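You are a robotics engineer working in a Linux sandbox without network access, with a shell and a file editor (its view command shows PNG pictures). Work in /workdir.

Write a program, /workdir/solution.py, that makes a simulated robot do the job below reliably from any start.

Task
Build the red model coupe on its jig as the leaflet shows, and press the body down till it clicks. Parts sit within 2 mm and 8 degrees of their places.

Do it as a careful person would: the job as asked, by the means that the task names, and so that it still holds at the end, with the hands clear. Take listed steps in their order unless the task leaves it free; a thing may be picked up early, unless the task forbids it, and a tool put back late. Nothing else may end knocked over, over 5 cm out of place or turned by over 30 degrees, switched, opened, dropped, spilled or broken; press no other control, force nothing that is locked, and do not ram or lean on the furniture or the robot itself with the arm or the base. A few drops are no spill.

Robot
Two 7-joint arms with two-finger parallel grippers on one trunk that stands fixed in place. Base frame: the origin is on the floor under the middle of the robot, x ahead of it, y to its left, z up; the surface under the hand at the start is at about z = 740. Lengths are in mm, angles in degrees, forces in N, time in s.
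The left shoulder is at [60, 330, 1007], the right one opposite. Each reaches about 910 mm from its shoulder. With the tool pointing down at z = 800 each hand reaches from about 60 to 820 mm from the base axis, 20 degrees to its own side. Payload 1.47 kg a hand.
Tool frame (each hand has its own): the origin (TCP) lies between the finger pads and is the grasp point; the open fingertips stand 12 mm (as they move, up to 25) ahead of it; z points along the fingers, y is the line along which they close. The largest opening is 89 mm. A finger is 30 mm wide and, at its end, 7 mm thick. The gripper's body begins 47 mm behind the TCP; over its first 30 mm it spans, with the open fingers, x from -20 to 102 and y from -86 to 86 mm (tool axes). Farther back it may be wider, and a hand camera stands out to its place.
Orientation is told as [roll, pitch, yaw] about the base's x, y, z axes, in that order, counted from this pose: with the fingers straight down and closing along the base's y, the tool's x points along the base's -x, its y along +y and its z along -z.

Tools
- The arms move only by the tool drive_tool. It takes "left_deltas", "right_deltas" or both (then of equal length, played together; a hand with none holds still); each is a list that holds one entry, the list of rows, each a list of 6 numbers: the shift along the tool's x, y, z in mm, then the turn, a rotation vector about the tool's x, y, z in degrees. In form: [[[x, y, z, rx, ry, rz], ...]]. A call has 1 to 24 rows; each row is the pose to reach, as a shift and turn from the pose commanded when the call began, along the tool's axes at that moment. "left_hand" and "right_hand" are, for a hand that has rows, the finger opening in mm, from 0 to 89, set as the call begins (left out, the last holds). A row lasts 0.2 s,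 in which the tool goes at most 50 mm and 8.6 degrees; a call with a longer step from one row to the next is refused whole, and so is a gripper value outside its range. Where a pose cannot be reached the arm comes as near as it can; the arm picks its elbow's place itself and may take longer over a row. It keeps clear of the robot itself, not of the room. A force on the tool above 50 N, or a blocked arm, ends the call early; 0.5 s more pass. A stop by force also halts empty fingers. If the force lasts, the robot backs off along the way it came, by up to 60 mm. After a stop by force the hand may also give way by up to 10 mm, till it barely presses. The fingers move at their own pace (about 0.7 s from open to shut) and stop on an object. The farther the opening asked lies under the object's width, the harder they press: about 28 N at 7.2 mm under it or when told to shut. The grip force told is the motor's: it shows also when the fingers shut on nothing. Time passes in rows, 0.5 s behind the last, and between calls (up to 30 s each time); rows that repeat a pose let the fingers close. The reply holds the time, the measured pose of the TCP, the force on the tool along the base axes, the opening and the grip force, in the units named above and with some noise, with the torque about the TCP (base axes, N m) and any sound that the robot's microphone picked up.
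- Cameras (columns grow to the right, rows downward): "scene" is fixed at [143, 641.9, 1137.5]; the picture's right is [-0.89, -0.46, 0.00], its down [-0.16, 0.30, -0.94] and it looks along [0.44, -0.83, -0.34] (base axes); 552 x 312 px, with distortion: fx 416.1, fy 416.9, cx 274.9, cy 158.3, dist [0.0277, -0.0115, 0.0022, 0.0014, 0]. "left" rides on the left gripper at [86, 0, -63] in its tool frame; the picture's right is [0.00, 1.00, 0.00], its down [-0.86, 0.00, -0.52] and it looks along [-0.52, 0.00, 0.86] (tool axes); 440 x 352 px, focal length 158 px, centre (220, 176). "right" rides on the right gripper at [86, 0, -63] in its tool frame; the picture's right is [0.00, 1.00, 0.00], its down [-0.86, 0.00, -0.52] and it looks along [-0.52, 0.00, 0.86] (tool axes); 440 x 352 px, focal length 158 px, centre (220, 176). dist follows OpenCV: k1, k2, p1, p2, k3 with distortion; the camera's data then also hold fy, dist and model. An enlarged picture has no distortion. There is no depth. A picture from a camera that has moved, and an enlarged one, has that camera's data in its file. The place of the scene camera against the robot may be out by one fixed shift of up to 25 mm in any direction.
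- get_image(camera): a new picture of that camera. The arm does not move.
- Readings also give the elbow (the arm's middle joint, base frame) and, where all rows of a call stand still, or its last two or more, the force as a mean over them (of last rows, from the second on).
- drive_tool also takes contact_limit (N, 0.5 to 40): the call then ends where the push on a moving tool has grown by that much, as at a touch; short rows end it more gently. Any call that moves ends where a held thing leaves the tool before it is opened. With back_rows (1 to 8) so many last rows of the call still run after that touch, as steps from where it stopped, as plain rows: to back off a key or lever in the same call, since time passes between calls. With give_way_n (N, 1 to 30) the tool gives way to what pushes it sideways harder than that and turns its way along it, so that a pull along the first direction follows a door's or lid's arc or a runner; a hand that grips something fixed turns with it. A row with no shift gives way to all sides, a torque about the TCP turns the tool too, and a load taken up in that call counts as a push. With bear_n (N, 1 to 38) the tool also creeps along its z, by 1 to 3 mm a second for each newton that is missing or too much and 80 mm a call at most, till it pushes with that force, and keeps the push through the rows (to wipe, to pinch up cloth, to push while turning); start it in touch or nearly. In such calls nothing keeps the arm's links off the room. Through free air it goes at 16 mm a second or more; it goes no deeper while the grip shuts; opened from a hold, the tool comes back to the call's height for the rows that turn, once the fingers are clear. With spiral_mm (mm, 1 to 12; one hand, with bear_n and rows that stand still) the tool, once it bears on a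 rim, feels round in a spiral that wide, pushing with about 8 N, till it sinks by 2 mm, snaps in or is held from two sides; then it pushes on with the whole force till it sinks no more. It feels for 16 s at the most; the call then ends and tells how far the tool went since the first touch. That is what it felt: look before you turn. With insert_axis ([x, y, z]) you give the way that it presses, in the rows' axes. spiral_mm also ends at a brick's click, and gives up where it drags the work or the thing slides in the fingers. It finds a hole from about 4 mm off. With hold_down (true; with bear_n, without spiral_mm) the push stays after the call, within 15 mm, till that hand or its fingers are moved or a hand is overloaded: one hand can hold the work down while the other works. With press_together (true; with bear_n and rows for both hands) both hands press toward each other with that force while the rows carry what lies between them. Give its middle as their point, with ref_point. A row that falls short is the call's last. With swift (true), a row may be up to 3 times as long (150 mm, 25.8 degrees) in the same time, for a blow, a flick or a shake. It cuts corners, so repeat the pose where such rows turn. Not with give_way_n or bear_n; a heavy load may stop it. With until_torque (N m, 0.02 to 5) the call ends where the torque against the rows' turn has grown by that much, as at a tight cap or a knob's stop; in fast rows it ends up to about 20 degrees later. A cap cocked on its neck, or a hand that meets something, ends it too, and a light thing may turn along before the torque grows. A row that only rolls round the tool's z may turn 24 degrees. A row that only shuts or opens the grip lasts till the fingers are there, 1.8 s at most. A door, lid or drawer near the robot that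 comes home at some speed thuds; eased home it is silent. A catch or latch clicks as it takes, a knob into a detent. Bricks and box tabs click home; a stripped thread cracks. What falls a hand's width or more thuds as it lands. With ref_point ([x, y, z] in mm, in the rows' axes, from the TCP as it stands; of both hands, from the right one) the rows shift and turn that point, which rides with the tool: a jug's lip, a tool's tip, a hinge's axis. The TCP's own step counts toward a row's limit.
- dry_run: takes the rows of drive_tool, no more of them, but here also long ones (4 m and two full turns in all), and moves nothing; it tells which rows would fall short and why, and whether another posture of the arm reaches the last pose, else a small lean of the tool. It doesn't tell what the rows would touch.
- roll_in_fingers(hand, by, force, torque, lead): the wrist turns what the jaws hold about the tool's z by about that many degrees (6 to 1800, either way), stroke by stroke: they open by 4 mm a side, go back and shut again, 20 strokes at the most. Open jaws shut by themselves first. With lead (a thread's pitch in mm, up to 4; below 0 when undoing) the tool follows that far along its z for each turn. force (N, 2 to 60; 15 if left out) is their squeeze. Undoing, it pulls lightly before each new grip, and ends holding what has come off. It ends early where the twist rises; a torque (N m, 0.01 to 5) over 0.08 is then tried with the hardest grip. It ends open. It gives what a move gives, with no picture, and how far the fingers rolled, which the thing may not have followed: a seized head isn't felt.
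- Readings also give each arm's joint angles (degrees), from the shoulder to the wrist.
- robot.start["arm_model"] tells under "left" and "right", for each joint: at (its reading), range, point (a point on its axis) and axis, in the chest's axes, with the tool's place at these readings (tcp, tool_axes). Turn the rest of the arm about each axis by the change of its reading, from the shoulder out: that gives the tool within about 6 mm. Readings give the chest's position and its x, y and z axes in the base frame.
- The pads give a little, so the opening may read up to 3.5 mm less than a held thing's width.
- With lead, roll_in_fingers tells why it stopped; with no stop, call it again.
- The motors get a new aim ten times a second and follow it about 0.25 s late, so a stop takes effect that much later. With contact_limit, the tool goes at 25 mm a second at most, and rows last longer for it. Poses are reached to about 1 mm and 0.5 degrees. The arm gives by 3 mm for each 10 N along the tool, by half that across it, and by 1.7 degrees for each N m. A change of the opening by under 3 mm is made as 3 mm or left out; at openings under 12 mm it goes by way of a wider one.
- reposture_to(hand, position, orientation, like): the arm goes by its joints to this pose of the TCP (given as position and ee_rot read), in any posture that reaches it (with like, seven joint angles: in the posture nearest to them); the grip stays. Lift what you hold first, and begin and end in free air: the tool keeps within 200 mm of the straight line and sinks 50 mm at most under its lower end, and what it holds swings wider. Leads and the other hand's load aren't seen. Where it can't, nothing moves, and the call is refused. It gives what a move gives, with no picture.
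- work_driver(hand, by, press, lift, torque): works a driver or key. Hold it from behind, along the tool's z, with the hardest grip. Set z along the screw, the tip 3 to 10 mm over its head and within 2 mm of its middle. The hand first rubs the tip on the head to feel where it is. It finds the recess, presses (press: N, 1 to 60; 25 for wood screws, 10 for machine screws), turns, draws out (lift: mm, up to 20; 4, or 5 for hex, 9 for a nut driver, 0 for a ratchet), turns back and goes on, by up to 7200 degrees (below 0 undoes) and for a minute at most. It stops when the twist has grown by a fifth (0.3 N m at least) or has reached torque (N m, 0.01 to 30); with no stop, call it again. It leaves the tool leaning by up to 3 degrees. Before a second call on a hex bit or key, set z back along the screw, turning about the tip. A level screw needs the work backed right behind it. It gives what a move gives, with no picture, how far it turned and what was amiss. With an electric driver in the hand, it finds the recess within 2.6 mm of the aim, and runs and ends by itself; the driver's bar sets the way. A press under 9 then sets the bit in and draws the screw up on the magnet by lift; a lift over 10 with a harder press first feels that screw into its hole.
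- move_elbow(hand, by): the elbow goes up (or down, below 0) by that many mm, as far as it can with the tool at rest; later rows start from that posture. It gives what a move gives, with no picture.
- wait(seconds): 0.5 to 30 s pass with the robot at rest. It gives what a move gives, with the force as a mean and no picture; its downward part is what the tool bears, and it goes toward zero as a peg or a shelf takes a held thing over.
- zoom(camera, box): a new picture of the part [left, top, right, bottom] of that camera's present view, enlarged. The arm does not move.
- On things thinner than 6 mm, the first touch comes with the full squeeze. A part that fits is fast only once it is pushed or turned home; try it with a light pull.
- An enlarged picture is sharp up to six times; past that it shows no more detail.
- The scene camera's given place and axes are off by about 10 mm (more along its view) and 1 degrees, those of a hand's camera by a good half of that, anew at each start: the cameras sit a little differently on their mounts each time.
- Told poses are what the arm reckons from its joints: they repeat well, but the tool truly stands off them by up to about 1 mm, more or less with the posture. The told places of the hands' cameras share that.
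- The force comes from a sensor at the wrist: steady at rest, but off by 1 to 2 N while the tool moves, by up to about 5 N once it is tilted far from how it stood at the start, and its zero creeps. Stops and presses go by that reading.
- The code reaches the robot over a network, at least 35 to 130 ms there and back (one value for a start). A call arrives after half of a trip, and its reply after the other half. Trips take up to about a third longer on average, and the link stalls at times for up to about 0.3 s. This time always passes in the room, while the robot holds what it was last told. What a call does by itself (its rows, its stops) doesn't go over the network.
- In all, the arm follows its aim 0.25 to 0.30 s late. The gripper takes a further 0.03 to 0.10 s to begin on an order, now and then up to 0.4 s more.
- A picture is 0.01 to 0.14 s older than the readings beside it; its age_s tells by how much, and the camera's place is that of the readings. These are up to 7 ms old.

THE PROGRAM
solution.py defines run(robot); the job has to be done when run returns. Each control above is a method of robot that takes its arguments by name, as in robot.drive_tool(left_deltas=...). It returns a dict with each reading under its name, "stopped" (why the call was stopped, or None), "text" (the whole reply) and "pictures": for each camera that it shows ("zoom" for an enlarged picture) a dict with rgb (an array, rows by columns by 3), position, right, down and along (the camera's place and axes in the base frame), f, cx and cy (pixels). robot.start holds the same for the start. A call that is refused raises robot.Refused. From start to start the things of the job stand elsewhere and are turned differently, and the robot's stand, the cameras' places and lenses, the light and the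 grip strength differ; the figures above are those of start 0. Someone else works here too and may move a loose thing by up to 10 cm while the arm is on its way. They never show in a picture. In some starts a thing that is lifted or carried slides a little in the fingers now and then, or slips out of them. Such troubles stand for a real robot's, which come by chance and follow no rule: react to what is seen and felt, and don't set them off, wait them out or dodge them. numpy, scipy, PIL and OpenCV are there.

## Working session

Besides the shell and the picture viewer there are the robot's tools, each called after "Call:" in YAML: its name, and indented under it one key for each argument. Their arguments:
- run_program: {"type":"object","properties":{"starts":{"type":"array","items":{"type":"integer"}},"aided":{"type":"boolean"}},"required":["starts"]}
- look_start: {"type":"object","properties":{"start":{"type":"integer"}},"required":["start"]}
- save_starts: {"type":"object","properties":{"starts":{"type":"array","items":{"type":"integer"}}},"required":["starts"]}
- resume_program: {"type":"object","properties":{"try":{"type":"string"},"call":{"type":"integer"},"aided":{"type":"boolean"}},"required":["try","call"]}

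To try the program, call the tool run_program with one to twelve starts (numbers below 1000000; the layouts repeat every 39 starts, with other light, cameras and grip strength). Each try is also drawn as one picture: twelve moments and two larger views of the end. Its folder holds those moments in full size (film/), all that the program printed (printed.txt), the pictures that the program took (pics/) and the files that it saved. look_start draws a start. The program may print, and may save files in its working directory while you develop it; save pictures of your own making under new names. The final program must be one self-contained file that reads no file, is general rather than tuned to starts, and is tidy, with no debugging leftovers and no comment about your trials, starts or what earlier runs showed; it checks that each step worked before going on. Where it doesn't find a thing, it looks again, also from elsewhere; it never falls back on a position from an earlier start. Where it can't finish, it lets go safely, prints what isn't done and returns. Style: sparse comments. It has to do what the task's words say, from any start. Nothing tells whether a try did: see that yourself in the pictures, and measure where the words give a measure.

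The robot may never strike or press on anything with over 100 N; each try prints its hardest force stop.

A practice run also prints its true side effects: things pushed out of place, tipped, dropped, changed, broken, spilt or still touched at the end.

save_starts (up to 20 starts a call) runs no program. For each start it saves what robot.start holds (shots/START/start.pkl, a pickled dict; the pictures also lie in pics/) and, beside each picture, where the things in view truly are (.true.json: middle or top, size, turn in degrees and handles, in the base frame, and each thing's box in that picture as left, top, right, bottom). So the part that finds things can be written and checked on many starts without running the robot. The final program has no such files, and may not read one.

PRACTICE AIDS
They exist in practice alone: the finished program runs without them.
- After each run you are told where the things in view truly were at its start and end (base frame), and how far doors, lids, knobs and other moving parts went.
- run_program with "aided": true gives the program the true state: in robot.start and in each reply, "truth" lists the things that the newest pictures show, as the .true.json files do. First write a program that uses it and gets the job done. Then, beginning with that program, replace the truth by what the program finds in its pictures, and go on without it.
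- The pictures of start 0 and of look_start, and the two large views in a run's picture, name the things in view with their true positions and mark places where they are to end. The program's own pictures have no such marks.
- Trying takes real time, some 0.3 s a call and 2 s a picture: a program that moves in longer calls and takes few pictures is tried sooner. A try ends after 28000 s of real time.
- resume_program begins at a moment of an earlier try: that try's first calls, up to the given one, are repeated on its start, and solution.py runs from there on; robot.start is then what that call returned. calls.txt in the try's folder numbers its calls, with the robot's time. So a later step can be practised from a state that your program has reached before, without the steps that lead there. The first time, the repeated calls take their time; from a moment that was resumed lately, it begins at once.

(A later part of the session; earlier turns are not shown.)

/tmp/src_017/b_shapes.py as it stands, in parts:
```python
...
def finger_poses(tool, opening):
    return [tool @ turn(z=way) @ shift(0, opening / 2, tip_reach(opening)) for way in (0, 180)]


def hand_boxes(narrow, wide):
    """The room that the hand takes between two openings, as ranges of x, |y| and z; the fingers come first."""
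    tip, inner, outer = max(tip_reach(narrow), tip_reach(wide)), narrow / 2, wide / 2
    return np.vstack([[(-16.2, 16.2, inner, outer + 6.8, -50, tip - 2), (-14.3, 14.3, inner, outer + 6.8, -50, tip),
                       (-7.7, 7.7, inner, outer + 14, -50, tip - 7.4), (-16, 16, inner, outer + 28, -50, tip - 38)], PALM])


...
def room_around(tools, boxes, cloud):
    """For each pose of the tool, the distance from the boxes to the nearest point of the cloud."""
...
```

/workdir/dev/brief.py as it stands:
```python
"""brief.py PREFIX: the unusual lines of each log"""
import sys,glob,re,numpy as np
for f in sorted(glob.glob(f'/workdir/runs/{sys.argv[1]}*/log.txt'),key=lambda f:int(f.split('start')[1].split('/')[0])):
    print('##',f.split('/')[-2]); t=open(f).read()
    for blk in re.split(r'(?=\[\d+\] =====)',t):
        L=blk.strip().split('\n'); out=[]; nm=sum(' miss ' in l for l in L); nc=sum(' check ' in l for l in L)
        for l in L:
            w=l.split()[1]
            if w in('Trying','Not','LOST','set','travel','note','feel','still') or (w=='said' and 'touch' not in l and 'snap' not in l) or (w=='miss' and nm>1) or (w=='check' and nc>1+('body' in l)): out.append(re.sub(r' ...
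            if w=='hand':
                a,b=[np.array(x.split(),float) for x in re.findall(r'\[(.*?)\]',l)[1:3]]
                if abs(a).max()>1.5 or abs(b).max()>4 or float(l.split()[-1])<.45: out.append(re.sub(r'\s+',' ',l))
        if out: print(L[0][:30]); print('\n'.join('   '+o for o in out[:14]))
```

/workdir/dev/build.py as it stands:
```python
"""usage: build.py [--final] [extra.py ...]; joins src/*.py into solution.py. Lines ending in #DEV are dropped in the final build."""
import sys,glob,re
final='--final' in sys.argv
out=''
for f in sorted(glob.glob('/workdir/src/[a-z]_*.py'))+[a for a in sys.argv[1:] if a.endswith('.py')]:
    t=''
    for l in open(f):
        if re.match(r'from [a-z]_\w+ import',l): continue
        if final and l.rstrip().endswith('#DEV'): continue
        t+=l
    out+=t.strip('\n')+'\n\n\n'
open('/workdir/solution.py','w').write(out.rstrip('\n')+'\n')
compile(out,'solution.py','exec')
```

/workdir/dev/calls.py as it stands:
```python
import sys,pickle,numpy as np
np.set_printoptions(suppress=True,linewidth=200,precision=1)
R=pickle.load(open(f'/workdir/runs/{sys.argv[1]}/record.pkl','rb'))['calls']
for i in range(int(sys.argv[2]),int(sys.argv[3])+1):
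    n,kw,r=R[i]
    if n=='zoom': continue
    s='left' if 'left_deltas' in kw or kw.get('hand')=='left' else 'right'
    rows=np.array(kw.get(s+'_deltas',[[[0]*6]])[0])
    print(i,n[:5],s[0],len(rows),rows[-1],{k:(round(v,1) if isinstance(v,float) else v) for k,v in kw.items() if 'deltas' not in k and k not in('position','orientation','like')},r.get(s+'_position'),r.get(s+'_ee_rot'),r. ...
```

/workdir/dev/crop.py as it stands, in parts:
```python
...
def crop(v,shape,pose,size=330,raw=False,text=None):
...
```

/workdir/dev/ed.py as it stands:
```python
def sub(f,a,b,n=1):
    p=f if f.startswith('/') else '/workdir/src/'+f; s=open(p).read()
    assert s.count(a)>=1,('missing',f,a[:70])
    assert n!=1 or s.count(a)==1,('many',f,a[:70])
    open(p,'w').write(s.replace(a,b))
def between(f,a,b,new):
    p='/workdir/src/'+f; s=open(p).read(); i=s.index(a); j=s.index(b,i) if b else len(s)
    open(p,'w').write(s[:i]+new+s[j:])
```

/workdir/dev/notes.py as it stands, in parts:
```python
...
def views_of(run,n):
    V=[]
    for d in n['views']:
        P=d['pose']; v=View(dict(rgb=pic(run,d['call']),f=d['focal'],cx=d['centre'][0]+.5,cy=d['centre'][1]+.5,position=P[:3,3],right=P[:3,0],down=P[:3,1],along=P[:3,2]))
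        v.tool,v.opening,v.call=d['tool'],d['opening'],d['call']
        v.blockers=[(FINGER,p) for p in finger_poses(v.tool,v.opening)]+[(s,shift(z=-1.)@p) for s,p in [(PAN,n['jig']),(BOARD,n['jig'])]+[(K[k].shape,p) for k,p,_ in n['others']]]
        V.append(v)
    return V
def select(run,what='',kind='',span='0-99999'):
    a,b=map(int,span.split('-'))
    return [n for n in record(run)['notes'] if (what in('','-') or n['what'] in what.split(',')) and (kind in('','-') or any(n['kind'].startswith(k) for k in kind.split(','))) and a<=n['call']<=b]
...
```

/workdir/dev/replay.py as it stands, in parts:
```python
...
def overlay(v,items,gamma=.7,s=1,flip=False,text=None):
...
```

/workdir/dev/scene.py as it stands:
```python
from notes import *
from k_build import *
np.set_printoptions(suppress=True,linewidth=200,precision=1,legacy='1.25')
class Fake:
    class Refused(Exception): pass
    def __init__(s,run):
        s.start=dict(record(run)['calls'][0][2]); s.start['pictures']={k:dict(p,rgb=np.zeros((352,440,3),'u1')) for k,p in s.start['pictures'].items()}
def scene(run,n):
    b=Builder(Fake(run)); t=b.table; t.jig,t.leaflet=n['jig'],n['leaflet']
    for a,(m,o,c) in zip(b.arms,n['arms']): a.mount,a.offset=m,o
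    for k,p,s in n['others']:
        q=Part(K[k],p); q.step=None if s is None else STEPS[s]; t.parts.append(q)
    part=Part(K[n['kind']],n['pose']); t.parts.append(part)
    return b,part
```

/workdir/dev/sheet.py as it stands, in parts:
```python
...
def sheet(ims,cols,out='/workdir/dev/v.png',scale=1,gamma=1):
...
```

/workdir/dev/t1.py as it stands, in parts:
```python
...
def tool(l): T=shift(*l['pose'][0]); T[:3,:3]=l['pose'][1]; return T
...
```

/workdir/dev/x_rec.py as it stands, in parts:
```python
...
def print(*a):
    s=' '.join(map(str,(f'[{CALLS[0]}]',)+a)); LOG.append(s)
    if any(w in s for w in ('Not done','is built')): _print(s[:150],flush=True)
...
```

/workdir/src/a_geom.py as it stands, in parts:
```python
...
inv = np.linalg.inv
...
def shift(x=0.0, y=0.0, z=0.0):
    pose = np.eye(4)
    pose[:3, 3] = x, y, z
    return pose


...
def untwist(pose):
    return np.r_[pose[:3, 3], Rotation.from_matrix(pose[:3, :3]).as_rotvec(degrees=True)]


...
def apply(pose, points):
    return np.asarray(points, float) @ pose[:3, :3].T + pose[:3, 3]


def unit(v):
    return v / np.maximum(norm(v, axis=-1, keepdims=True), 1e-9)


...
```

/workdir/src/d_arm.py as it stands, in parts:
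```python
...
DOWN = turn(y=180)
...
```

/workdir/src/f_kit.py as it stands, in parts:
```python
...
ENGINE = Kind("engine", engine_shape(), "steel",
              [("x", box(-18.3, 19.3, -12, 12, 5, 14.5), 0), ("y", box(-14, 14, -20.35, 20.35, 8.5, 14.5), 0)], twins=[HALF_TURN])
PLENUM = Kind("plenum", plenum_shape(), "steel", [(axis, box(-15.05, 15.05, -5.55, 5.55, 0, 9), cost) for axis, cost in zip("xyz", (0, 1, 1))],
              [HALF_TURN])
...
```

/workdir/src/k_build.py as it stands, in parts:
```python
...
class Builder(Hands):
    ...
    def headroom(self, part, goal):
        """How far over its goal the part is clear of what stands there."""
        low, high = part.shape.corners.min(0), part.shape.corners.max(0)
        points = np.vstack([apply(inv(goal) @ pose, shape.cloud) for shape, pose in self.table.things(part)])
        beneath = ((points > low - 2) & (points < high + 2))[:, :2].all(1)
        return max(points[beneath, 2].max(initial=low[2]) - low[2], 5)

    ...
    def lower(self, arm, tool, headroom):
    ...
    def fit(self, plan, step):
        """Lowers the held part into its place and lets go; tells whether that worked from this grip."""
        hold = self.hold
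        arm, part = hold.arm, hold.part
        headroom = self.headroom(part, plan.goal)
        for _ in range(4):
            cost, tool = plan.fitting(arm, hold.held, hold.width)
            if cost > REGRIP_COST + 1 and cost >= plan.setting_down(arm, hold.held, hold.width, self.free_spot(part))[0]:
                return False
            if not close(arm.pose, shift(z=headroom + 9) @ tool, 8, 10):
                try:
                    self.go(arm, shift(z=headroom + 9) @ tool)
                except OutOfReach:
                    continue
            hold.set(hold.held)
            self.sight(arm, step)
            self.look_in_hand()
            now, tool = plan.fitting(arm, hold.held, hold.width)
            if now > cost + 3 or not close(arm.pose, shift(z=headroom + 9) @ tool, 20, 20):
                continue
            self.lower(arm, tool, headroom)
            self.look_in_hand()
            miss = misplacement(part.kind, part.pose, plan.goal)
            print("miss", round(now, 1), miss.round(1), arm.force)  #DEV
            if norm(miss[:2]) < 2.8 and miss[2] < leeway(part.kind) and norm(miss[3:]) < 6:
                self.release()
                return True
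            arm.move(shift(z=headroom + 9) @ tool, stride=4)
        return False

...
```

Call:
run_program:
  starts: [9,10,14,18,50,52]

```text
start 9: the program ran to its end; ended at 1229 s after 630 calls; force stops 0; side effects: none; picture: runs/024_start9/film.png
truly, at the start (base frame, mm): wheel set middle [519.0, 208.0, 759.0], turned -21.0 degrees; wheel set middle [725.0, 160.0, 763.0], turned 129.0 degrees; engine block middle [622.0, 217.0, 756.0], turned -127.0 degrees; intake plenum middle [457.0, 19.0, 744.0], turned 95.0 degrees; intake plenum middle [701.0, 79.0, 754.0], turned 77.0 degrees; rear silencer middle [654.0, 118.0, 756.0], turned 47.0 degrees; spare wheel middle [518.0, -1.0, 754.0], turned 64.0 degrees; cockpit tub middle [614.0, -321.0, 760.0], turned -76.0 degrees; tan bucket seat middle [492.0, -73.0, 766.0], turned -90.0 degrees; tan bucket seat middle [571.0, -244.0, 766.0], turned -109.0 degrees; cockpit dashboard middle [517.0, -415.0, 747.0], turned -111.0 degrees; rear wing middle [468.0, -146.0, 753.0], turned 72.0 degrees; coupe body middle [692.0, -95.0, 770.0], turned -90.0 degrees; black floor pan middle [580.0, -95.0, 769.0], turned -90.0 degrees; coupe project board middle [620.0, -95.0, 753.0], turned -90.0 degrees
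truly, at the end (base frame, mm): wheel set middle [579.0, -150.0, 772.0], turned -90.0 degrees; wheel set middle [579.0, -43.0, 772.0], turned 90.0 degrees; engine block middle [579.0, -41.0, 778.0], turned -90.0 degrees; intake plenum middle [569.0, -42.0, 787.0], turned 90.0 degrees; intake plenum middle [589.0, -41.0, 787.0], turned 90.0 degrees; rear silencer middle [579.0, -12.0, 774.0], turned -89.0 degrees; spare wheel middle [580.0, -169.0, 772.0], turned -158.0 degrees; cockpit tub middle [580.0, -97.0, 778.0], turned -90.0 degrees; tan bucket seat middle [595.0, -86.0, 786.0], turned -90.0 degrees; tan bucket seat middle [563.0, -86.0, 786.0], turned -90.0 degrees; cockpit dashboard middle [579.0, -119.0, 785.0], turned -90.0 degrees; rear wing middle [579.0, -14.0, 804.0], turned -89.0 degrees; coupe body middle [580.0, -96.0, 786.0], turned -90.0 degrees; folded blue t-shirt middle [554.0, 602.0, 771.0], turned -89.0 degrees; folded blue t-shirt middle [563.0, 607.0, 750.0], turned -91.0 degrees
[629] The coupe is built and its body has clicked home.

start 10: the program ran to its end; ended at 1221 s after 627 calls; force stops 0; side effects: none; picture: runs/024_start10/film.png
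truly, at the start (base frame, mm): wheel set middle [498.0, 133.0, 763.0], turned -21.0 degrees; wheel set middle [669.0, 222.0, 759.0], turned 17.0 degrees; engine block middle [467.0, 54.0, 756.0], turned -156.0 degrees; intake plenum middle [676.0, 145.0, 754.0], turned -171.0 degrees; intake plenum middle [742.0, 84.0, 754.0], turned 125.0 degrees; rear silencer middle [621.0, 82.0, 756.0], turned 102.0 degrees; spare wheel middle [585.0, -286.0, 754.0], turned -22.0 degrees; cockpit tub middle [472.0, -326.0, 758.0], turned 89.0 degrees; tan bucket seat middle [618.0, -333.0, 766.0], turned 35.0 degrees; tan bucket seat middle [469.0, -142.0, 762.0], turned -163.0 degrees; cockpit dashboard middle [558.0, -334.0, 757.0], turned -66.0 degrees; rear wing middle [457.0, -74.0, 746.0], turned 25.0 degrees; coupe body middle [692.0, -95.0, 770.0], turned -90.0 degrees; black floor pan middle [580.0, -95.0, 769.0], turned -90.0 degrees; coupe project board middle [620.0, -95.0, 753.0], turned -90.0 degrees
truly, at the end (base frame, mm): wheel set middle [579.0, -150.0, 772.0], turned -90.0 degrees; wheel set middle [579.0, -43.0, 772.0], turned -90.0 degrees; engine block middle [580.0, -41.0, 778.0], turned -90.0 degrees; intake plenum middle [570.0, -42.0, 787.0], turned -89.0 degrees; intake plenum middle [590.0, -41.0, 787.0], turned 90.0 degrees; rear silencer middle [580.0, -12.0, 774.0], turned -90.0 degrees; spare wheel middle [580.0, -170.0, 772.0], turned -22.0 degrees; cockpit tub middle [580.0, -97.0, 778.0], turned -90.0 degrees; tan bucket seat middle [563.0, -86.0, 786.0], turned -90.0 degrees; tan bucket seat middle [595.0, -86.0, 786.0], turned -90.0 degrees; cockpit dashboard middle [580.0, -120.0, 785.0], turned -90.0 degrees; rear wing middle [579.0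, -14.0, 804.0], turned -90.0 degrees; coupe body middle [580.0, -96.0, 786.0], turned -90.0 degrees; folded blue t-shirt middle [554.0, 602.0, 771.0], turned -89.0 degrees; folded blue t-shirt middle [563.0, 607.0, 750.0], turned -91.0 degrees
[626] The coupe is built and its body has clicked home.

start 14: the program ran to its end; ended at 1356 s after 709 calls; force stops 0; side effects: none; picture: runs/024_start14/film.png
truly, at the start (base frame, mm): wheel set middle [486.0, 289.0, 753.0], turned -63.0 degrees; wheel set middle [651.0, 286.0, 753.0], turned -89.0 degrees; engine block middle [630.0, 154.0, 760.0], turned 31.0 degrees; intake plenum middle [596.0, 75.0, 754.0], turned 148.0 degrees; intake plenum middle [744.0, 77.0, 754.0], turned -72.0 degrees; rear silencer middle [783.0, 212.0, 746.0], turned 135.0 degrees; spare wheel middle [481.0, -63.0, 754.0], turned 124.0 degrees; cockpit tub middle [631.0, -268.0, 760.0], turned 47.0 degrees; tan bucket seat middle [777.0, -307.0, 756.0], turned 127.0 degrees; tan bucket seat middle [619.0, -352.0, 756.0], turned -84.0 degrees; cockpit dashboard middle [520.0, -292.0, 757.0], turned -155.0 degrees; rear wing middle [475.0, -221.0, 753.0], turned 62.0 degrees; coupe body middle [692.0, -45.0, 770.0], turned -90.0 degrees; black floor pan middle [580.0, -45.0, 769.0], turned -90.0 degrees; coupe project board middle [620.0, -45.0, 753.0], turned -90.0 degrees
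truly, at the end (base frame, mm): wheel set middle [580.0, 7.0, 772.0], turned -67.0 degrees; wheel set middle [580.0, -100.0, 772.0], turned 90.0 degrees; engine block middle [579.0, 9.0, 778.0], turned -90.0 degrees; intake plenum middle [589.0, 9.0, 787.0], turned 90.0 degrees; intake plenum middle [569.0, 9.0, 787.0], turned 90.0 degrees; rear silencer middle [579.0, 38.0, 774.0], turned -89.0 degrees; spare wheel middle [580.0, -119.0, 772.0], turned 123.0 degrees; cockpit tub middle [579.0, -47.0, 778.0], turned -90.0 degrees; tan bucket seat middle [563.0, -35.0, 786.0], turned -90.0 degrees; tan bucket seat middle [595.0, -35.0, 786.0], turned -90.0 degrees; cockpit dashboard middle [579.0, -69.0, 785.0], turned -91.0 degrees; rear wing middle [580.0, 37.0, 804.0], turned -90.0 degrees; coupe body middle [580.0, -45.0, 786.0], turned -90.0 degrees; folded blue t-shirt middle [554.0, 652.0, 771.0], turned -89.0 degrees; folded blue t-shirt middle [563.0, 657.0, 750.0], turned -91.0 degrees
[708] The coupe is built and its body has clicked home.

start 18: the program ran to its end; ended at 1703 s after 903 calls; force stops 0; side effects: none; picture: runs/024_start18/film.png
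truly, at the start (base frame, mm): wheel set middle [486.0, 267.0, 759.0], turned 89.0 degrees; wheel set middle [597.0, 243.0, 763.0], turned -159.0 degrees; engine block middle [713.0, 278.0, 760.0], turned 97.0 degrees; intake plenum middle [777.0, 244.0, 744.0], turned -122.0 degrees; intake plenum middle [749.0, 175.0, 754.0], turned -94.0 degrees; rear silencer middle [456.0, 118.0, 746.0], turned -108.0 degrees; spare wheel middle [491.0, -12.0, 754.0], turned -36.0 degrees; cockpit tub middle [743.0, -320.0, 756.0], turned 167.0 degrees; tan bucket seat middle [617.0, -170.0, 766.0], turned 104.0 degrees; tan bucket seat middle [648.0, -323.0, 756.0], turned 12.0 degrees; cockpit dashboard middle [535.0, -214.0, 757.0], turned 77.0 degrees; rear wing middle [473.0, -81.0, 753.0], turned 29.0 degrees; coupe body middle [692.0, 5.0, 770.0], turned -90.0 degrees; black floor pan middle [580.0, 5.0, 769.0], turned -90.0 degrees; coupe project board middle [620.0, 5.0, 753.0], turned -90.0 degrees
truly, at the end (base frame, mm): wheel set middle [579.0, -50.0, 772.0], turned 90.0 degrees; wheel set middle [580.0, 57.0, 772.0], turned -90.0 degrees; engine block middle [580.0, 59.0, 778.0], turned -89.0 degrees; intake plenum middle [570.0, 58.0, 787.0], turned 91.0 degrees; intake plenum middle [589.0, 58.0, 787.0], turned -89.0 degrees; rear silencer middle [580.0, 88.0, 774.0], turned -91.0 degrees; spare wheel middle [580.0, -69.0, 772.0], turned -33.0 degrees; cockpit tub middle [580.0, 3.0, 778.0], turned -90.0 degrees; tan bucket seat middle [595.0, 14.0, 786.0], turned -90.0 degrees; tan bucket seat middle [563.0, 14.0, 786.0], turned -90.0 degrees; cockpit dashboard middle [579.0, -19.0, 785.0], turned -90.0 degrees; rear wing middle [580.0, 86.0, 804.0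], turned -90.0 degrees; coupe body middle [580.0, 4.0, 786.0], turned -90.0 degrees; folded blue t-shirt middle [555.0, 702.0, 771.0], turned -89.0 degrees; folded blue t-shirt middle [563.0, 707.0, 750.0], turned -91.0 degrees
[902] The coupe is built and its body has clicked home.

start 50: the program ran to its end; ended at 1323 s after 738 calls; force stops 0; side effects: none; picture: runs/024_start50/film.png
truly, at the start (base frame, mm): wheel set middle [606.0, 144.0, 763.0], turned 91.0 degrees; wheel set middle [641.0, 18.0, 763.0], turned 167.0 degrees; engine block middle [508.0, -88.0, 754.0], turned -55.0 degrees; intake plenum middle [733.0, 120.0, 754.0], turned 30.0 degrees; intake plenum middle [736.0, 5.0, 754.0], turned 107.0 degrees; rear silencer middle [681.0, 189.0, 746.0], turned -140.0 degrees; spare wheel middle [531.0, -323.0, 754.0], turned 126.0 degrees; cockpit tub middle [773.0, -382.0, 760.0], turned 150.0 degrees; tan bucket seat middle [767.0, -476.0, 756.0], turned -57.0 degrees; tan bucket seat middle [553.0, -140.0, 766.0], turned -153.0 degrees; cockpit dashboard middle [543.0, -464.0, 747.0], turned 95.0 degrees; rear wing middle [662.0, -383.0, 756.0], turned 0.0 degrees; coupe body middle [773.0, -170.0, 770.0], turned 86.0 degrees; black floor pan middle [630.0, -145.0, 769.0], turned -90.0 degrees; coupe project board middle [670.0, -145.0, 753.0], turned -90.0 degrees
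truly, at the end (base frame, mm): wheel set middle [629.0, -200.0, 772.0], turned 89.0 degrees; wheel set middle [631.0, -92.0, 772.0], turned 89.0 degrees; engine block middle [630.0, -90.0, 778.0], turned -91.0 degrees; intake plenum middle [640.0, -90.0, 787.0], turned 89.0 degrees; intake plenum middle [620.0, -90.0, 787.0], turned -91.0 degrees; rear silencer middle [631.0, -62.0, 774.0], turned -90.0 degrees; spare wheel middle [630.0, -218.0, 772.0], turned 168.0 degrees; cockpit tub middle [630.0, -146.0, 778.0], turned -91.0 degrees; tan bucket seat middle [614.0, -134.0, 786.0], turned -91.0 degrees; tan bucket seat middle [646.0, -135.0, 786.0], turned -91.0 degrees; cockpit dashboard middle [629.0, -169.0, 785.0], turned -91.0 degrees; rear wing middle [632.0, -63.0, 804.0], turned -92.0 degrees; coupe body middle [630.0, -145.0, 786.0], turned -91.0 degrees; folded blue t-shirt middle [604.0, 552.0, 771.0], turned -89.0 degrees; folded blue t-shirt middle [613.0, 557.0, 750.0], turned -91.0 degrees
[737] The coupe is built and its body has clicked home.

start 52: the program ran to its end; ended at 1274 s after 637 calls; force stops 0; side effects: none; picture: runs/024_start52/film.png
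truly, at the start (base frame, mm): wheel set middle [522.0, 165.0, 759.0], turned 172.0 degrees; wheel set middle [476.0, 35.0, 759.0], turned -27.0 degrees; engine block middle [722.0, 142.0, 760.0], turned -72.0 degrees; intake plenum middle [593.0, 95.0, 754.0], turned -135.0 degrees; intake plenum middle [718.0, -308.0, 754.0], turned -149.0 degrees; rear silencer middle [652.0, -10.0, 756.0], turned -102.0 degrees; spare wheel middle [589.0, -397.0, 754.0], turned 63.0 degrees; cockpit tub middle [658.0, -400.0, 760.0], turned 17.0 degrees; tan bucket seat middle [456.0, -326.0, 756.0], turned 40.0 degrees; tan bucket seat middle [503.0, -60.0, 766.0], turned 81.0 degrees; cockpit dashboard middle [516.0, -428.0, 757.0], turned 94.0 degrees; rear wing middle [478.0, -218.0, 753.0], turned 77.0 degrees; coupe body middle [692.0, -145.0, 770.0], turned -90.0 degrees; black floor pan middle [580.0, -145.0, 769.0], turned -90.0 degrees; coupe project board middle [620.0, -145.0, 753.0], turned -90.0 degrees
truly, at the end (base frame, mm): wheel set middle [580.0, -200.0, 772.0], turned 90.0 degrees; wheel set middle [580.0, -93.0, 772.0], turned -90.0 degrees; engine block middle [579.0, -91.0, 778.0], turned -90.0 degrees; intake plenum middle [589.0, -91.0, 787.0], turned -90.0 degrees; intake plenum middle [570.0, -91.0, 787.0], turned 89.0 degrees; rear silencer middle [579.0, -62.0, 774.0], turned -91.0 degrees; spare wheel middle [580.0, -219.0, 772.0], turned 67.0 degrees; cockpit tub middle [580.0, -147.0, 778.0], turned -90.0 degrees; tan bucket seat middle [563.0, -136.0, 786.0], turned -90.0 degrees; tan bucket seat middle [595.0, -136.0, 786.0], turned -90.0 degrees; cockpit dashboard middle [580.0, -170.0, 785.0], turned -90.0 degrees; rear wing middle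 [581.0, -63.0, 804.0], turned -91.0 degrees; coupe body middle [580.0, -146.0, 786.0], turned -91.0 degrees; folded blue t-shirt middle [554.0, 552.0, 771.0], turned -89.0 degrees; folded blue t-shirt middle [563.0, 557.0, 750.0], turned -91.0 degrees; black floor pan middle [580.0, -145.0, 769.0], turned -90.0 degrees
[636] The coupe is built and its body has clicked home.
```

```bash
cd /workdir; python3 dev/brief.py 024 110 | grep -v check; grep "check wheel" runs/024_start14/log.txt; grep -E "check (wing|body)" runs/024_start50/log.txt; cd dev; NV=2 C=4 S=300 python3 crop.py 024_start14 check wheel
```

```text
## 024_start9
[429] ===== dashboard
## 024_start10
[37] ===== wheel set
   [108] hand [-0.8 -0. 0.2] [ 0. -7.6 -0. ] 0.67
[431] ===== dashboard
## 024_start14
[130] ===== wheel set
   [154] hand [ 0.7 -0. 2.7] [ 0.1 -11.9 -0.1] 0.66
[281] ===== silencer
   [297] set down 6.1 [400. 2. 739.] 45.0
[385] ===== tub
   [404] hand [-0.5 -0. 2.7] [ 0.1 1. -0. ] 0.73
[452] ===== seat
   [472] hand [ 1.8 -0.2 2.7] [-0.3 1. -0.4] 0.62
[488] ===== dashboard
## 024_start18
[123] ===== wheel set
   [134] Trying again: the wheel set has moved.
[249] ===== engine
   [269] hand [-1.2 -0.4 4.5] [-0.2 -2.5 0.1] 0.72
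[319] ===== plenum
   [364] miss 0.6 [ 2. 0.6 3.7 -0.8 0.1 -0.1] [0. 1.5 4.1]
   [389] miss 0.6 [ 2. 1. 3.8 -0.7 0.1 0.3] [-0.3 0.6 3.4]
   [413] miss 0.6 [ 1.4 0.8 3.5 -0.4 -0. -0.1] [0. 1.2 3.2]
   [439] miss 0.6 [ 1.4 0.8 3.5 -0.5 0.1 -0.1] [-0.4 1.5 3.4]
   [440] set down 5.2 [401. 20. 740.] 15.0
[479] ===== silencer
   [492] set down 4.7 [401. 35. 740.] 0.0
[613] ===== seat
   [632] hand [0.4 0. 3.2] [-0.5 1.6 0. ] 0.66
[680] ===== dashboard
[790] ===== body
   [801] Trying again: the body has moved.
## 024_start50
[498] ===== dashboard
[694] ===== wing
   [723] feel sank 4.1 [ 0.8 -0. ] [ 1.3 -0. 2.8]
## 024_start52
[437] ===== dashboard
[130] check wheel [-0.1  0.2 -0.2 -0.2 -0.  -0.5] 0.63 base [0.2 0.  0.3]
[170] check wheel [ 0.1 -0.  -0.3 -0.3 -0.   0.1] 0.67 base [0.1 0.4 0.1]
[535] check wheel [ 0.4 -0.1  0.1 -0.3  0.  -0.2] 0.58 base [0.2 0.1 0.1]
[544] check wheel [ 0.1  0.1  0.1 -0.2 -0.   0.4] 0.56 base [ 0.1 -0.3  0.1]
[667] check body [-0.8 -0.1  1.6  0.   0.  -0.2] 0.56 base [-0.1  0.   0. ]
[694] check body [ 0.3 -0.2  0.5  0.  -0.2 -0.2] 0.57 base [-0.1  0.   0. ]
[737] check wing [-0.4  0.7  0.3  0.1  0.4 -1.5] 0.69 base [ 0.9 -0.1 -0.2]
8
```

View /workdir/dev/v.png

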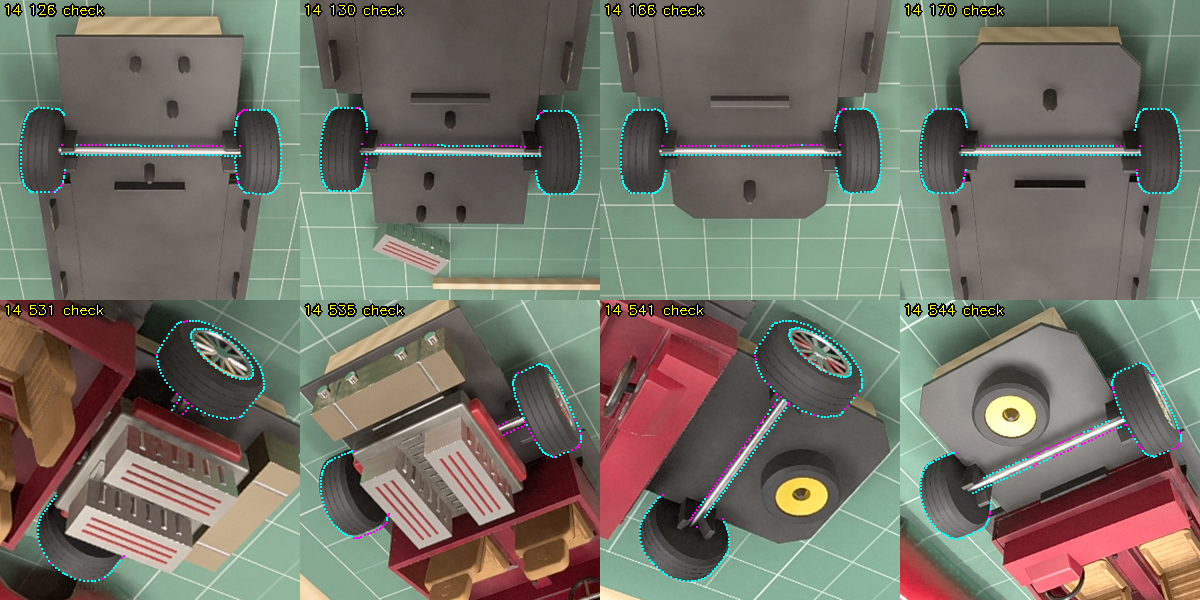

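```bash
cd /workdir/dev; ./lg 024_start18 319 372 120 | grep -v straight; ./lg 024_start18 440 480 120 | grep -v straight; grep -E "check (engin|plenu)" ../runs/024_start18/log.txt; python3 calls.py 024_start18 341 350 | cut -c1-140; cat > t27.py <<'E'
from crop import *
ims=[]
run='024_start18'
for n in select(run,'sight,hand','plenum','335-366')+select(run,'hand','plenum','445-480'):
    v=views_of(run,n)[0]; v.blockers=v.blockers[:2]
    ims.append(overlay(v,[(PLENUM.shape,n['pose'])]+[(ENGINE.shape,n.get('seen',p)) for k,p,s in n['others'] if k=='engine'],s=1.1,text=f"{n['call']} {n['what']}"))
run='024_start14'
n=select(run,'check','body')[-1]
for v in views_of(run,n): ims.append(overlay(v,[],s=1.1,text='14'))
sheet(ims,4)
E
python3 t27.py
```

```text
[319] check plenu [ 0.4 -0.4 -0.1 -0.4 0.3 0. ] 0.84 base [-0.3 0.2 -0.5]
[319] ===== plenum
[331] examine plenum [424 424 118 41 0] 0.78 [779. 245. 743.5] 0
[331] pick left cost 2.7 w30 lean 15 spare 0.0 True
[335] pre [ 1.5 -0.3 0. ] 0.79
[338] grip 30.0 30.1 [-0.2 0. 0.2] [0.4 0.8 0.8]
[342] sight [0.5 0.1 0.3] 196 0.76
[343] hand [ 0. 0.2 -0.3] [ 0.2 -0.2 0.3] 0.74
[347] said ['stopped in row 7 (left hand): touch'] [0.4 0.7 1.3]
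[364] hand [ 0. 0. -0.1] [ 0.1 -0.6 -0. ] 0.74
[364] miss 0.6 [ 2. 0.6 3.7 -0.8 0.1 -0.1] [0. 1.5 4.1]
[366] sight [0.1 0.2 0.1] 170 0.74
[367] hand [ 0. -0. 0.] [0.1 0.6 0.1] 0.73
[371] said ['stopped in row 7 (left hand): touch'] [0.4 0.5 1.3]
[440] set down 5.2 [401. 20. 740.] 15.0
[442] hand [ 0.1 -0.1 -0.1] [0.1 0.1 0. ] 0.82
[446] ===== plenum
[456] examine plenum [422 421 146 123 123] 0.77 [401.4 18.3 743.3] 0
[456] pick left cost 0.9 w30 lean 0 spare 0.0 True
[458] pre [0.5 0.4 0. ] 0.86
[461] grip 30.0 30.1 [-0.3 0.2 0.2] [ 0.2 0.4 -0.1]
[464] sight [ 0.1 -0.3 0.6] 136 0.7
[465] hand [ 0. -0.3 -0.1] [-0.1 0.1 0. ] 0.78
[470] hand [-0.9 0.1 0.9] [-0. -1.7 -0. ] 0.84
[470] miss 0.0 [ 0.2 -0.8 -1.4 -1.8 -0.1 0.1] [ 0.1 0.6 -0.2]
[479] check plenu [ 0.4 0.3 -0.1 -0.3 0.3 0.2] 0.85 base [-0.3 0.1 -0.8]
[479] ===== silencer
[285] check engin [ 0.2 -0.1  0.2  0.5 -0.4  0.3] 0.68 base [-0.5  0.2 -0.1]
[319] check plenu [ 0.4 -0.4 -0.1 -0.4  0.3  0. ] 0.84 base [-0.3  0.2 -0.5]
[479] check plenu [ 0.4  0.3 -0.1 -0.3  0.3  0.2] 0.85 base [-0.3  0.1 -0.8]
[736] check engin [ 0.8 -0.3 -0.7  0.2  0.4  1. ] 0.68 base [-0.   0.2  0. ]
[743] check plenu [-0.1 -0.7 -0.4 -0.6 -0.2 -0.1] 0.79 base [0.1 0.1 0.1]
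[749] check plenu [-0.7 -0.  -1.1 -0.8  0.3 -0.4] 0.76 base [-0.1  0.2  0. ]
341 drive l 6 [-19.8  10.9   9.7   0.9  -2.2  12.2] {} [563.2, 58.3, 828.4] [0.6, -14.4, -179.4] [0.6, 1.1, 0.7] 30.0 27.7 None 
344 drive l 4 [ 0.3 -0.4  1.2 -0.2  0.1 -0.3] {'contact_limit': 4.0} [564.2, 58.8, 827.8] [0.6, -14.4, -179.4] [0.5, 1.1, 0.6] 30.0 27.5 Non
345 drive l 4 [ 0.7 -0.1  3.   0.   0.  -0. ] {'contact_limit': 4.0} [564.2, 59.0, 824.3] [0.6, -14.4, -179.4] [0.5, 0.7, 0.8] 30.0 27.5 Non
346 drive l 4 [ 0.7 -0.   2.9  0.   0.  -0. ] {'contact_limit': 4.0} [564.3, 59.1, 821.4] [0.6, -14.4, -179.4] [0.4, 0.4, 0.7] 30.0 27.5 Non
347 drive l 11 [ 1.7 -0.1  7.1  0.   0.  -0. ] {'contact_limit': 3.0} [564.2, 58.6, 818.0] [0.6, -14.4, -179.4] [0.4, 0.7, 1.3] 30.0 27.5 st
348 drive l 3 [ 0.1  0.5  1.3  0.   0.  -0. ] {} [563.7, 58.2, 817.9] [0.5, -14.3, -179.4] [0.8, 1.4, 3.1] 30.0 27.5 None 
349 drive l 3 [ 0.9 -0.5 -0.2 -0.   0.   0. ] {} [564.1, 58.2, 817.9] [0.6, -14.5, -179.4] [-0.3, 0.9, 3.7] 30.0 27.9 None 
350 drive l 3 [-0.6 -1.   0.1 -0.   0.   0. ] {} [564.2, 58.8, 817.9] [0.7, -14.4, -179.5] [0.5, 0.0, 3.3] 30.0 26.9 None 
```

View /workdir/dev/v.png

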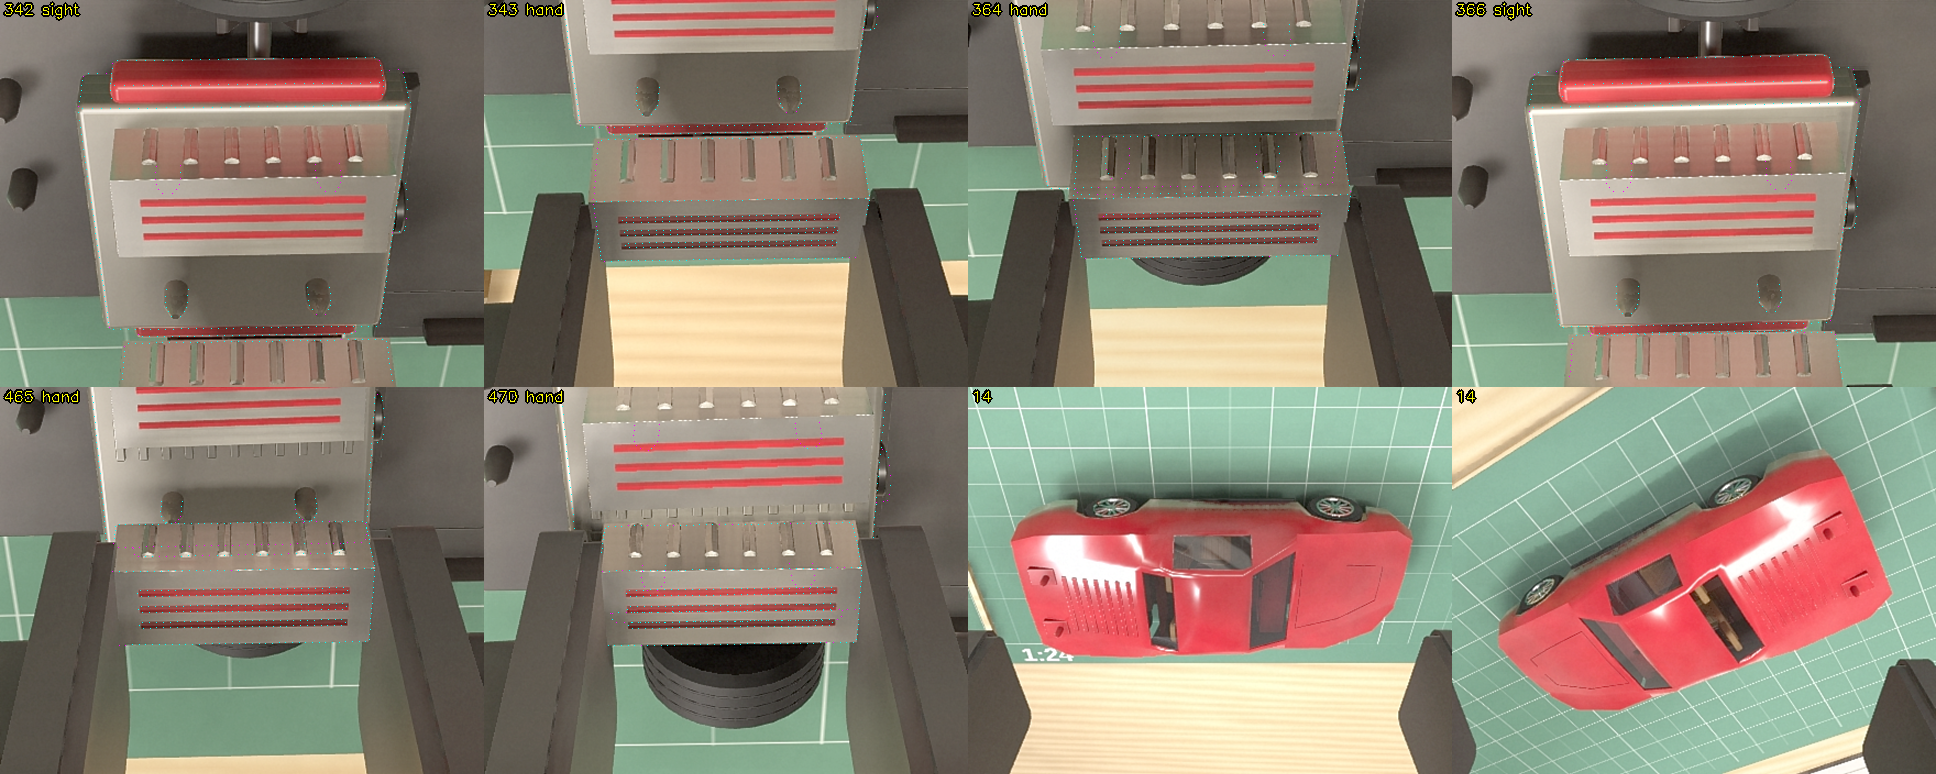

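```bash
cd /workdir/dev; cat > t27.py <<'E'
from scene import *
run='024_start18'
for c in (364,470):
    n=select(run,'hand','plenum',f'{c}-{c}')[0]; b,part=scene(run,n); v=n['views'][0]; jig=n['jig']
    print('tool',untwist(inv(jig)@v['tool']@DOWN),'part',untwist(inv(jig)@n['pose']),'held',untwist(inv(v['tool']@DOWN)@n['pose']))
    for p in finger_poses(v['tool'],30): print(apply(inv(jig)@p,[(-16,0,-2),(16,0,-2),(-16,6.8,-2),(16,6.8,-2)]).round(1).tolist())
    for q in b.table.parts:
        if q.step: print(q.kind.name,room_around(v['tool'][None],hand_boxes(30,30)[:4],apply(q.pose,q.shape.cloud)),untwist(inv(jig)@q.pose))
n=select(run,'examine','plenum','320-335')[0]
from crop import crop
sheet([crop(v,PLENUM.shape,n['pose'],400,True) for n in select(run,'examine,pre','plenum','320-460') for v in views_of(run,n)],4)
E
python3 t27.py;  python3 calls.py 024_start18 351 364 | awk '{print}' | sed 's/.*{}//' | cut -c1-70
```

```text
tool [-51.1 -17.   50.2 -10.9 -11.8 -89. ] part [-50.7  -9.7  18.9  -0.3  -0.3   0.2] held [-14.9   0.2 -28.5  11.   11.3  89.2]
[[-35.8, -38.0, 32.4], [-36.0, -7.0, 24.4], [-29.0, -38.0, 32.5], [-29.2, -7.0, 24.5]]
[[-66.0, -7.3, 24.2], [-65.8, -38.3, 32.2], [-72.8, -7.4, 24.1], [-72.6, -38.3, 32.1]]
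wheel set [15.] [-51.2  -0.4   3.9  -0.1  -7.4   0.1]
engine [4.7] [-53.    0.    0.4   0.5  -0.4   0.3]
wheel set [70.9] [56.1 -0.5  3.9 -0.1 -4.8 -0.4]
plenum [10.5] [-52.3   9.4  15.3   0.1  -0.2   0.3]
tool [-52.5 -16.8  43.9   0.6  -0.  -89.6] part [-52.4 -11.   13.7  -1.3  -0.5   0.4] held [ -5.6  -0.1 -30.1  -1.2  -1.4  90. ]
[[-37.2, -32.6, 21.3], [-37.4, -0.6, 21.4], [-30.4, -32.5, 21.3], [-30.6, -0.5, 21.5]]
[[-67.4, -0.8, 21.2], [-67.2, -32.8, 21.0], [-74.2, -0.8, 21.2], [-74.0, -32.8, 21.0]]
wheel set [7.9] [-51.2  -0.4   3.9  -0.1  -7.4   0.1]
engine [4.1] [-53.    0.    0.4   0.5  -0.4   0.3]
wheel set [69.8] [56.1 -0.5  3.9 -0.1 -4.8 -0.4]
plenum [4.3] [-52.3   9.4  15.3   0.1  -0.2   0.3]
 [563.1, 59.3, 818.2] [0.6, -14.3, -179.5] [0.9, 0.2, 3.5] 30.0 27.7 N
 [562.9, 59.1, 818.2] [0.5, -14.3, -179.3] [1.0, 1.1, 3.5] 30.0 27.4 N
 [563.5, 57.9, 818.1] [0.5, -14.4, -179.3] [-0.1, 1.5, 3.6] 30.0 27.6 
 [563.9, 58.0, 818.1] [0.6, -14.5, -179.4] [-0.5, 0.7, 3.7] 30.0 27.2 
 [564.5, 58.0, 818.0] [0.6, -14.5, -179.4] [-0.5, 0.7, 3.8] 30.0 27.5 
 [565.3, 59.8, 818.1] [0.6, -14.4, -179.5] [0.0, 0.3, 3.5] 30.0 27.4 N
 [564.8, 60.4, 817.9] [0.6, -14.3, -179.5] [0.9, 0.3, 3.3] 30.0 27.1 N
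 [563.5, 60.4, 818.1] [0.6, -14.3, -179.4] [0.9, 0.6, 3.7] 30.0 27.4 N
 [562.3, 60.4, 818.2] [0.5, -14.3, -179.3] [0.8, 1.4, 3.8] 30.0 27.9 N
 [562.3, 59.8, 818.2] [0.5, -14.3, -179.3] [0.6, 1.7, 3.9] 30.0 27.7 N
 [563.0, 59.2, 818.2] [0.4, -14.4, -179.3] [0.5, 2.2, 3.8] 30.0 27.3 N
 [563.8, 57.6, 818.1] [0.5, -14.4, -179.3] [0.3, 1.6, 3.4] 30.0 27.5 N
 [564.3, 57.1, 818.1] [0.5, -14.4, -179.3] [0.0, 1.5, 4.1] 30.0 27.9 N
```

View /workdir/dev/v.png

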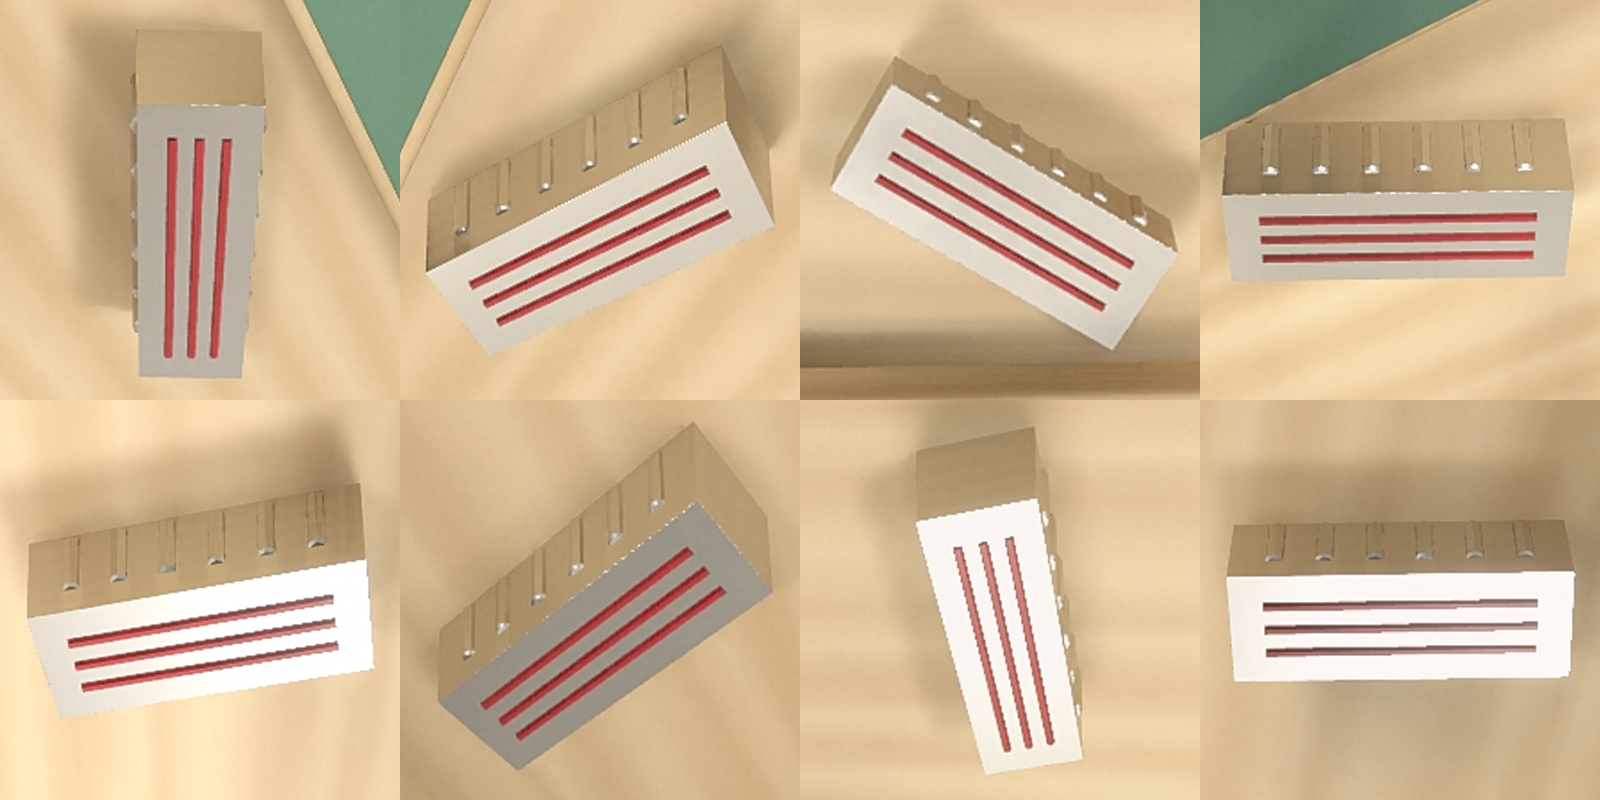

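```bash
cd /workdir/dev && cat > e.py <<'E'
from ed import *
sub('k_build.py','''        headroom = self.headroom(part, plan.goal)
''','''        headroom = self.headroom(part, plan.goal)
        offsets = iter((0, -1.2, 1.2, 0))  # toward the camera, the way in which its pictures tell least
''')
sub('k_build.py','self.lower(arm, tool, headroom)','self.lower(arm, shift(*next(offsets) * unit(tool[:2, 0])) @ tool, headroom)')
E
python3 e.py; cd ..; python3 dev/build.py dev/x_rec.py; sed -i "s/ or (w=='check' and nc>1+('body' in l))//; s/w in('Trying',/w in('rummage','Trying',/" dev/brief.py; sed -i "s/            if w=='hand':/            if 'out of its' in l: out.append(l)\n            if w=='hand':/; s/abs(a).max()>1.5 or abs(b).max()>4 or/abs(a).max()>6 or abs(b).max()>(4 if 'wheel set' not in L[0] else 999) or/" dev/brief.py
```

```text
(no output)
```

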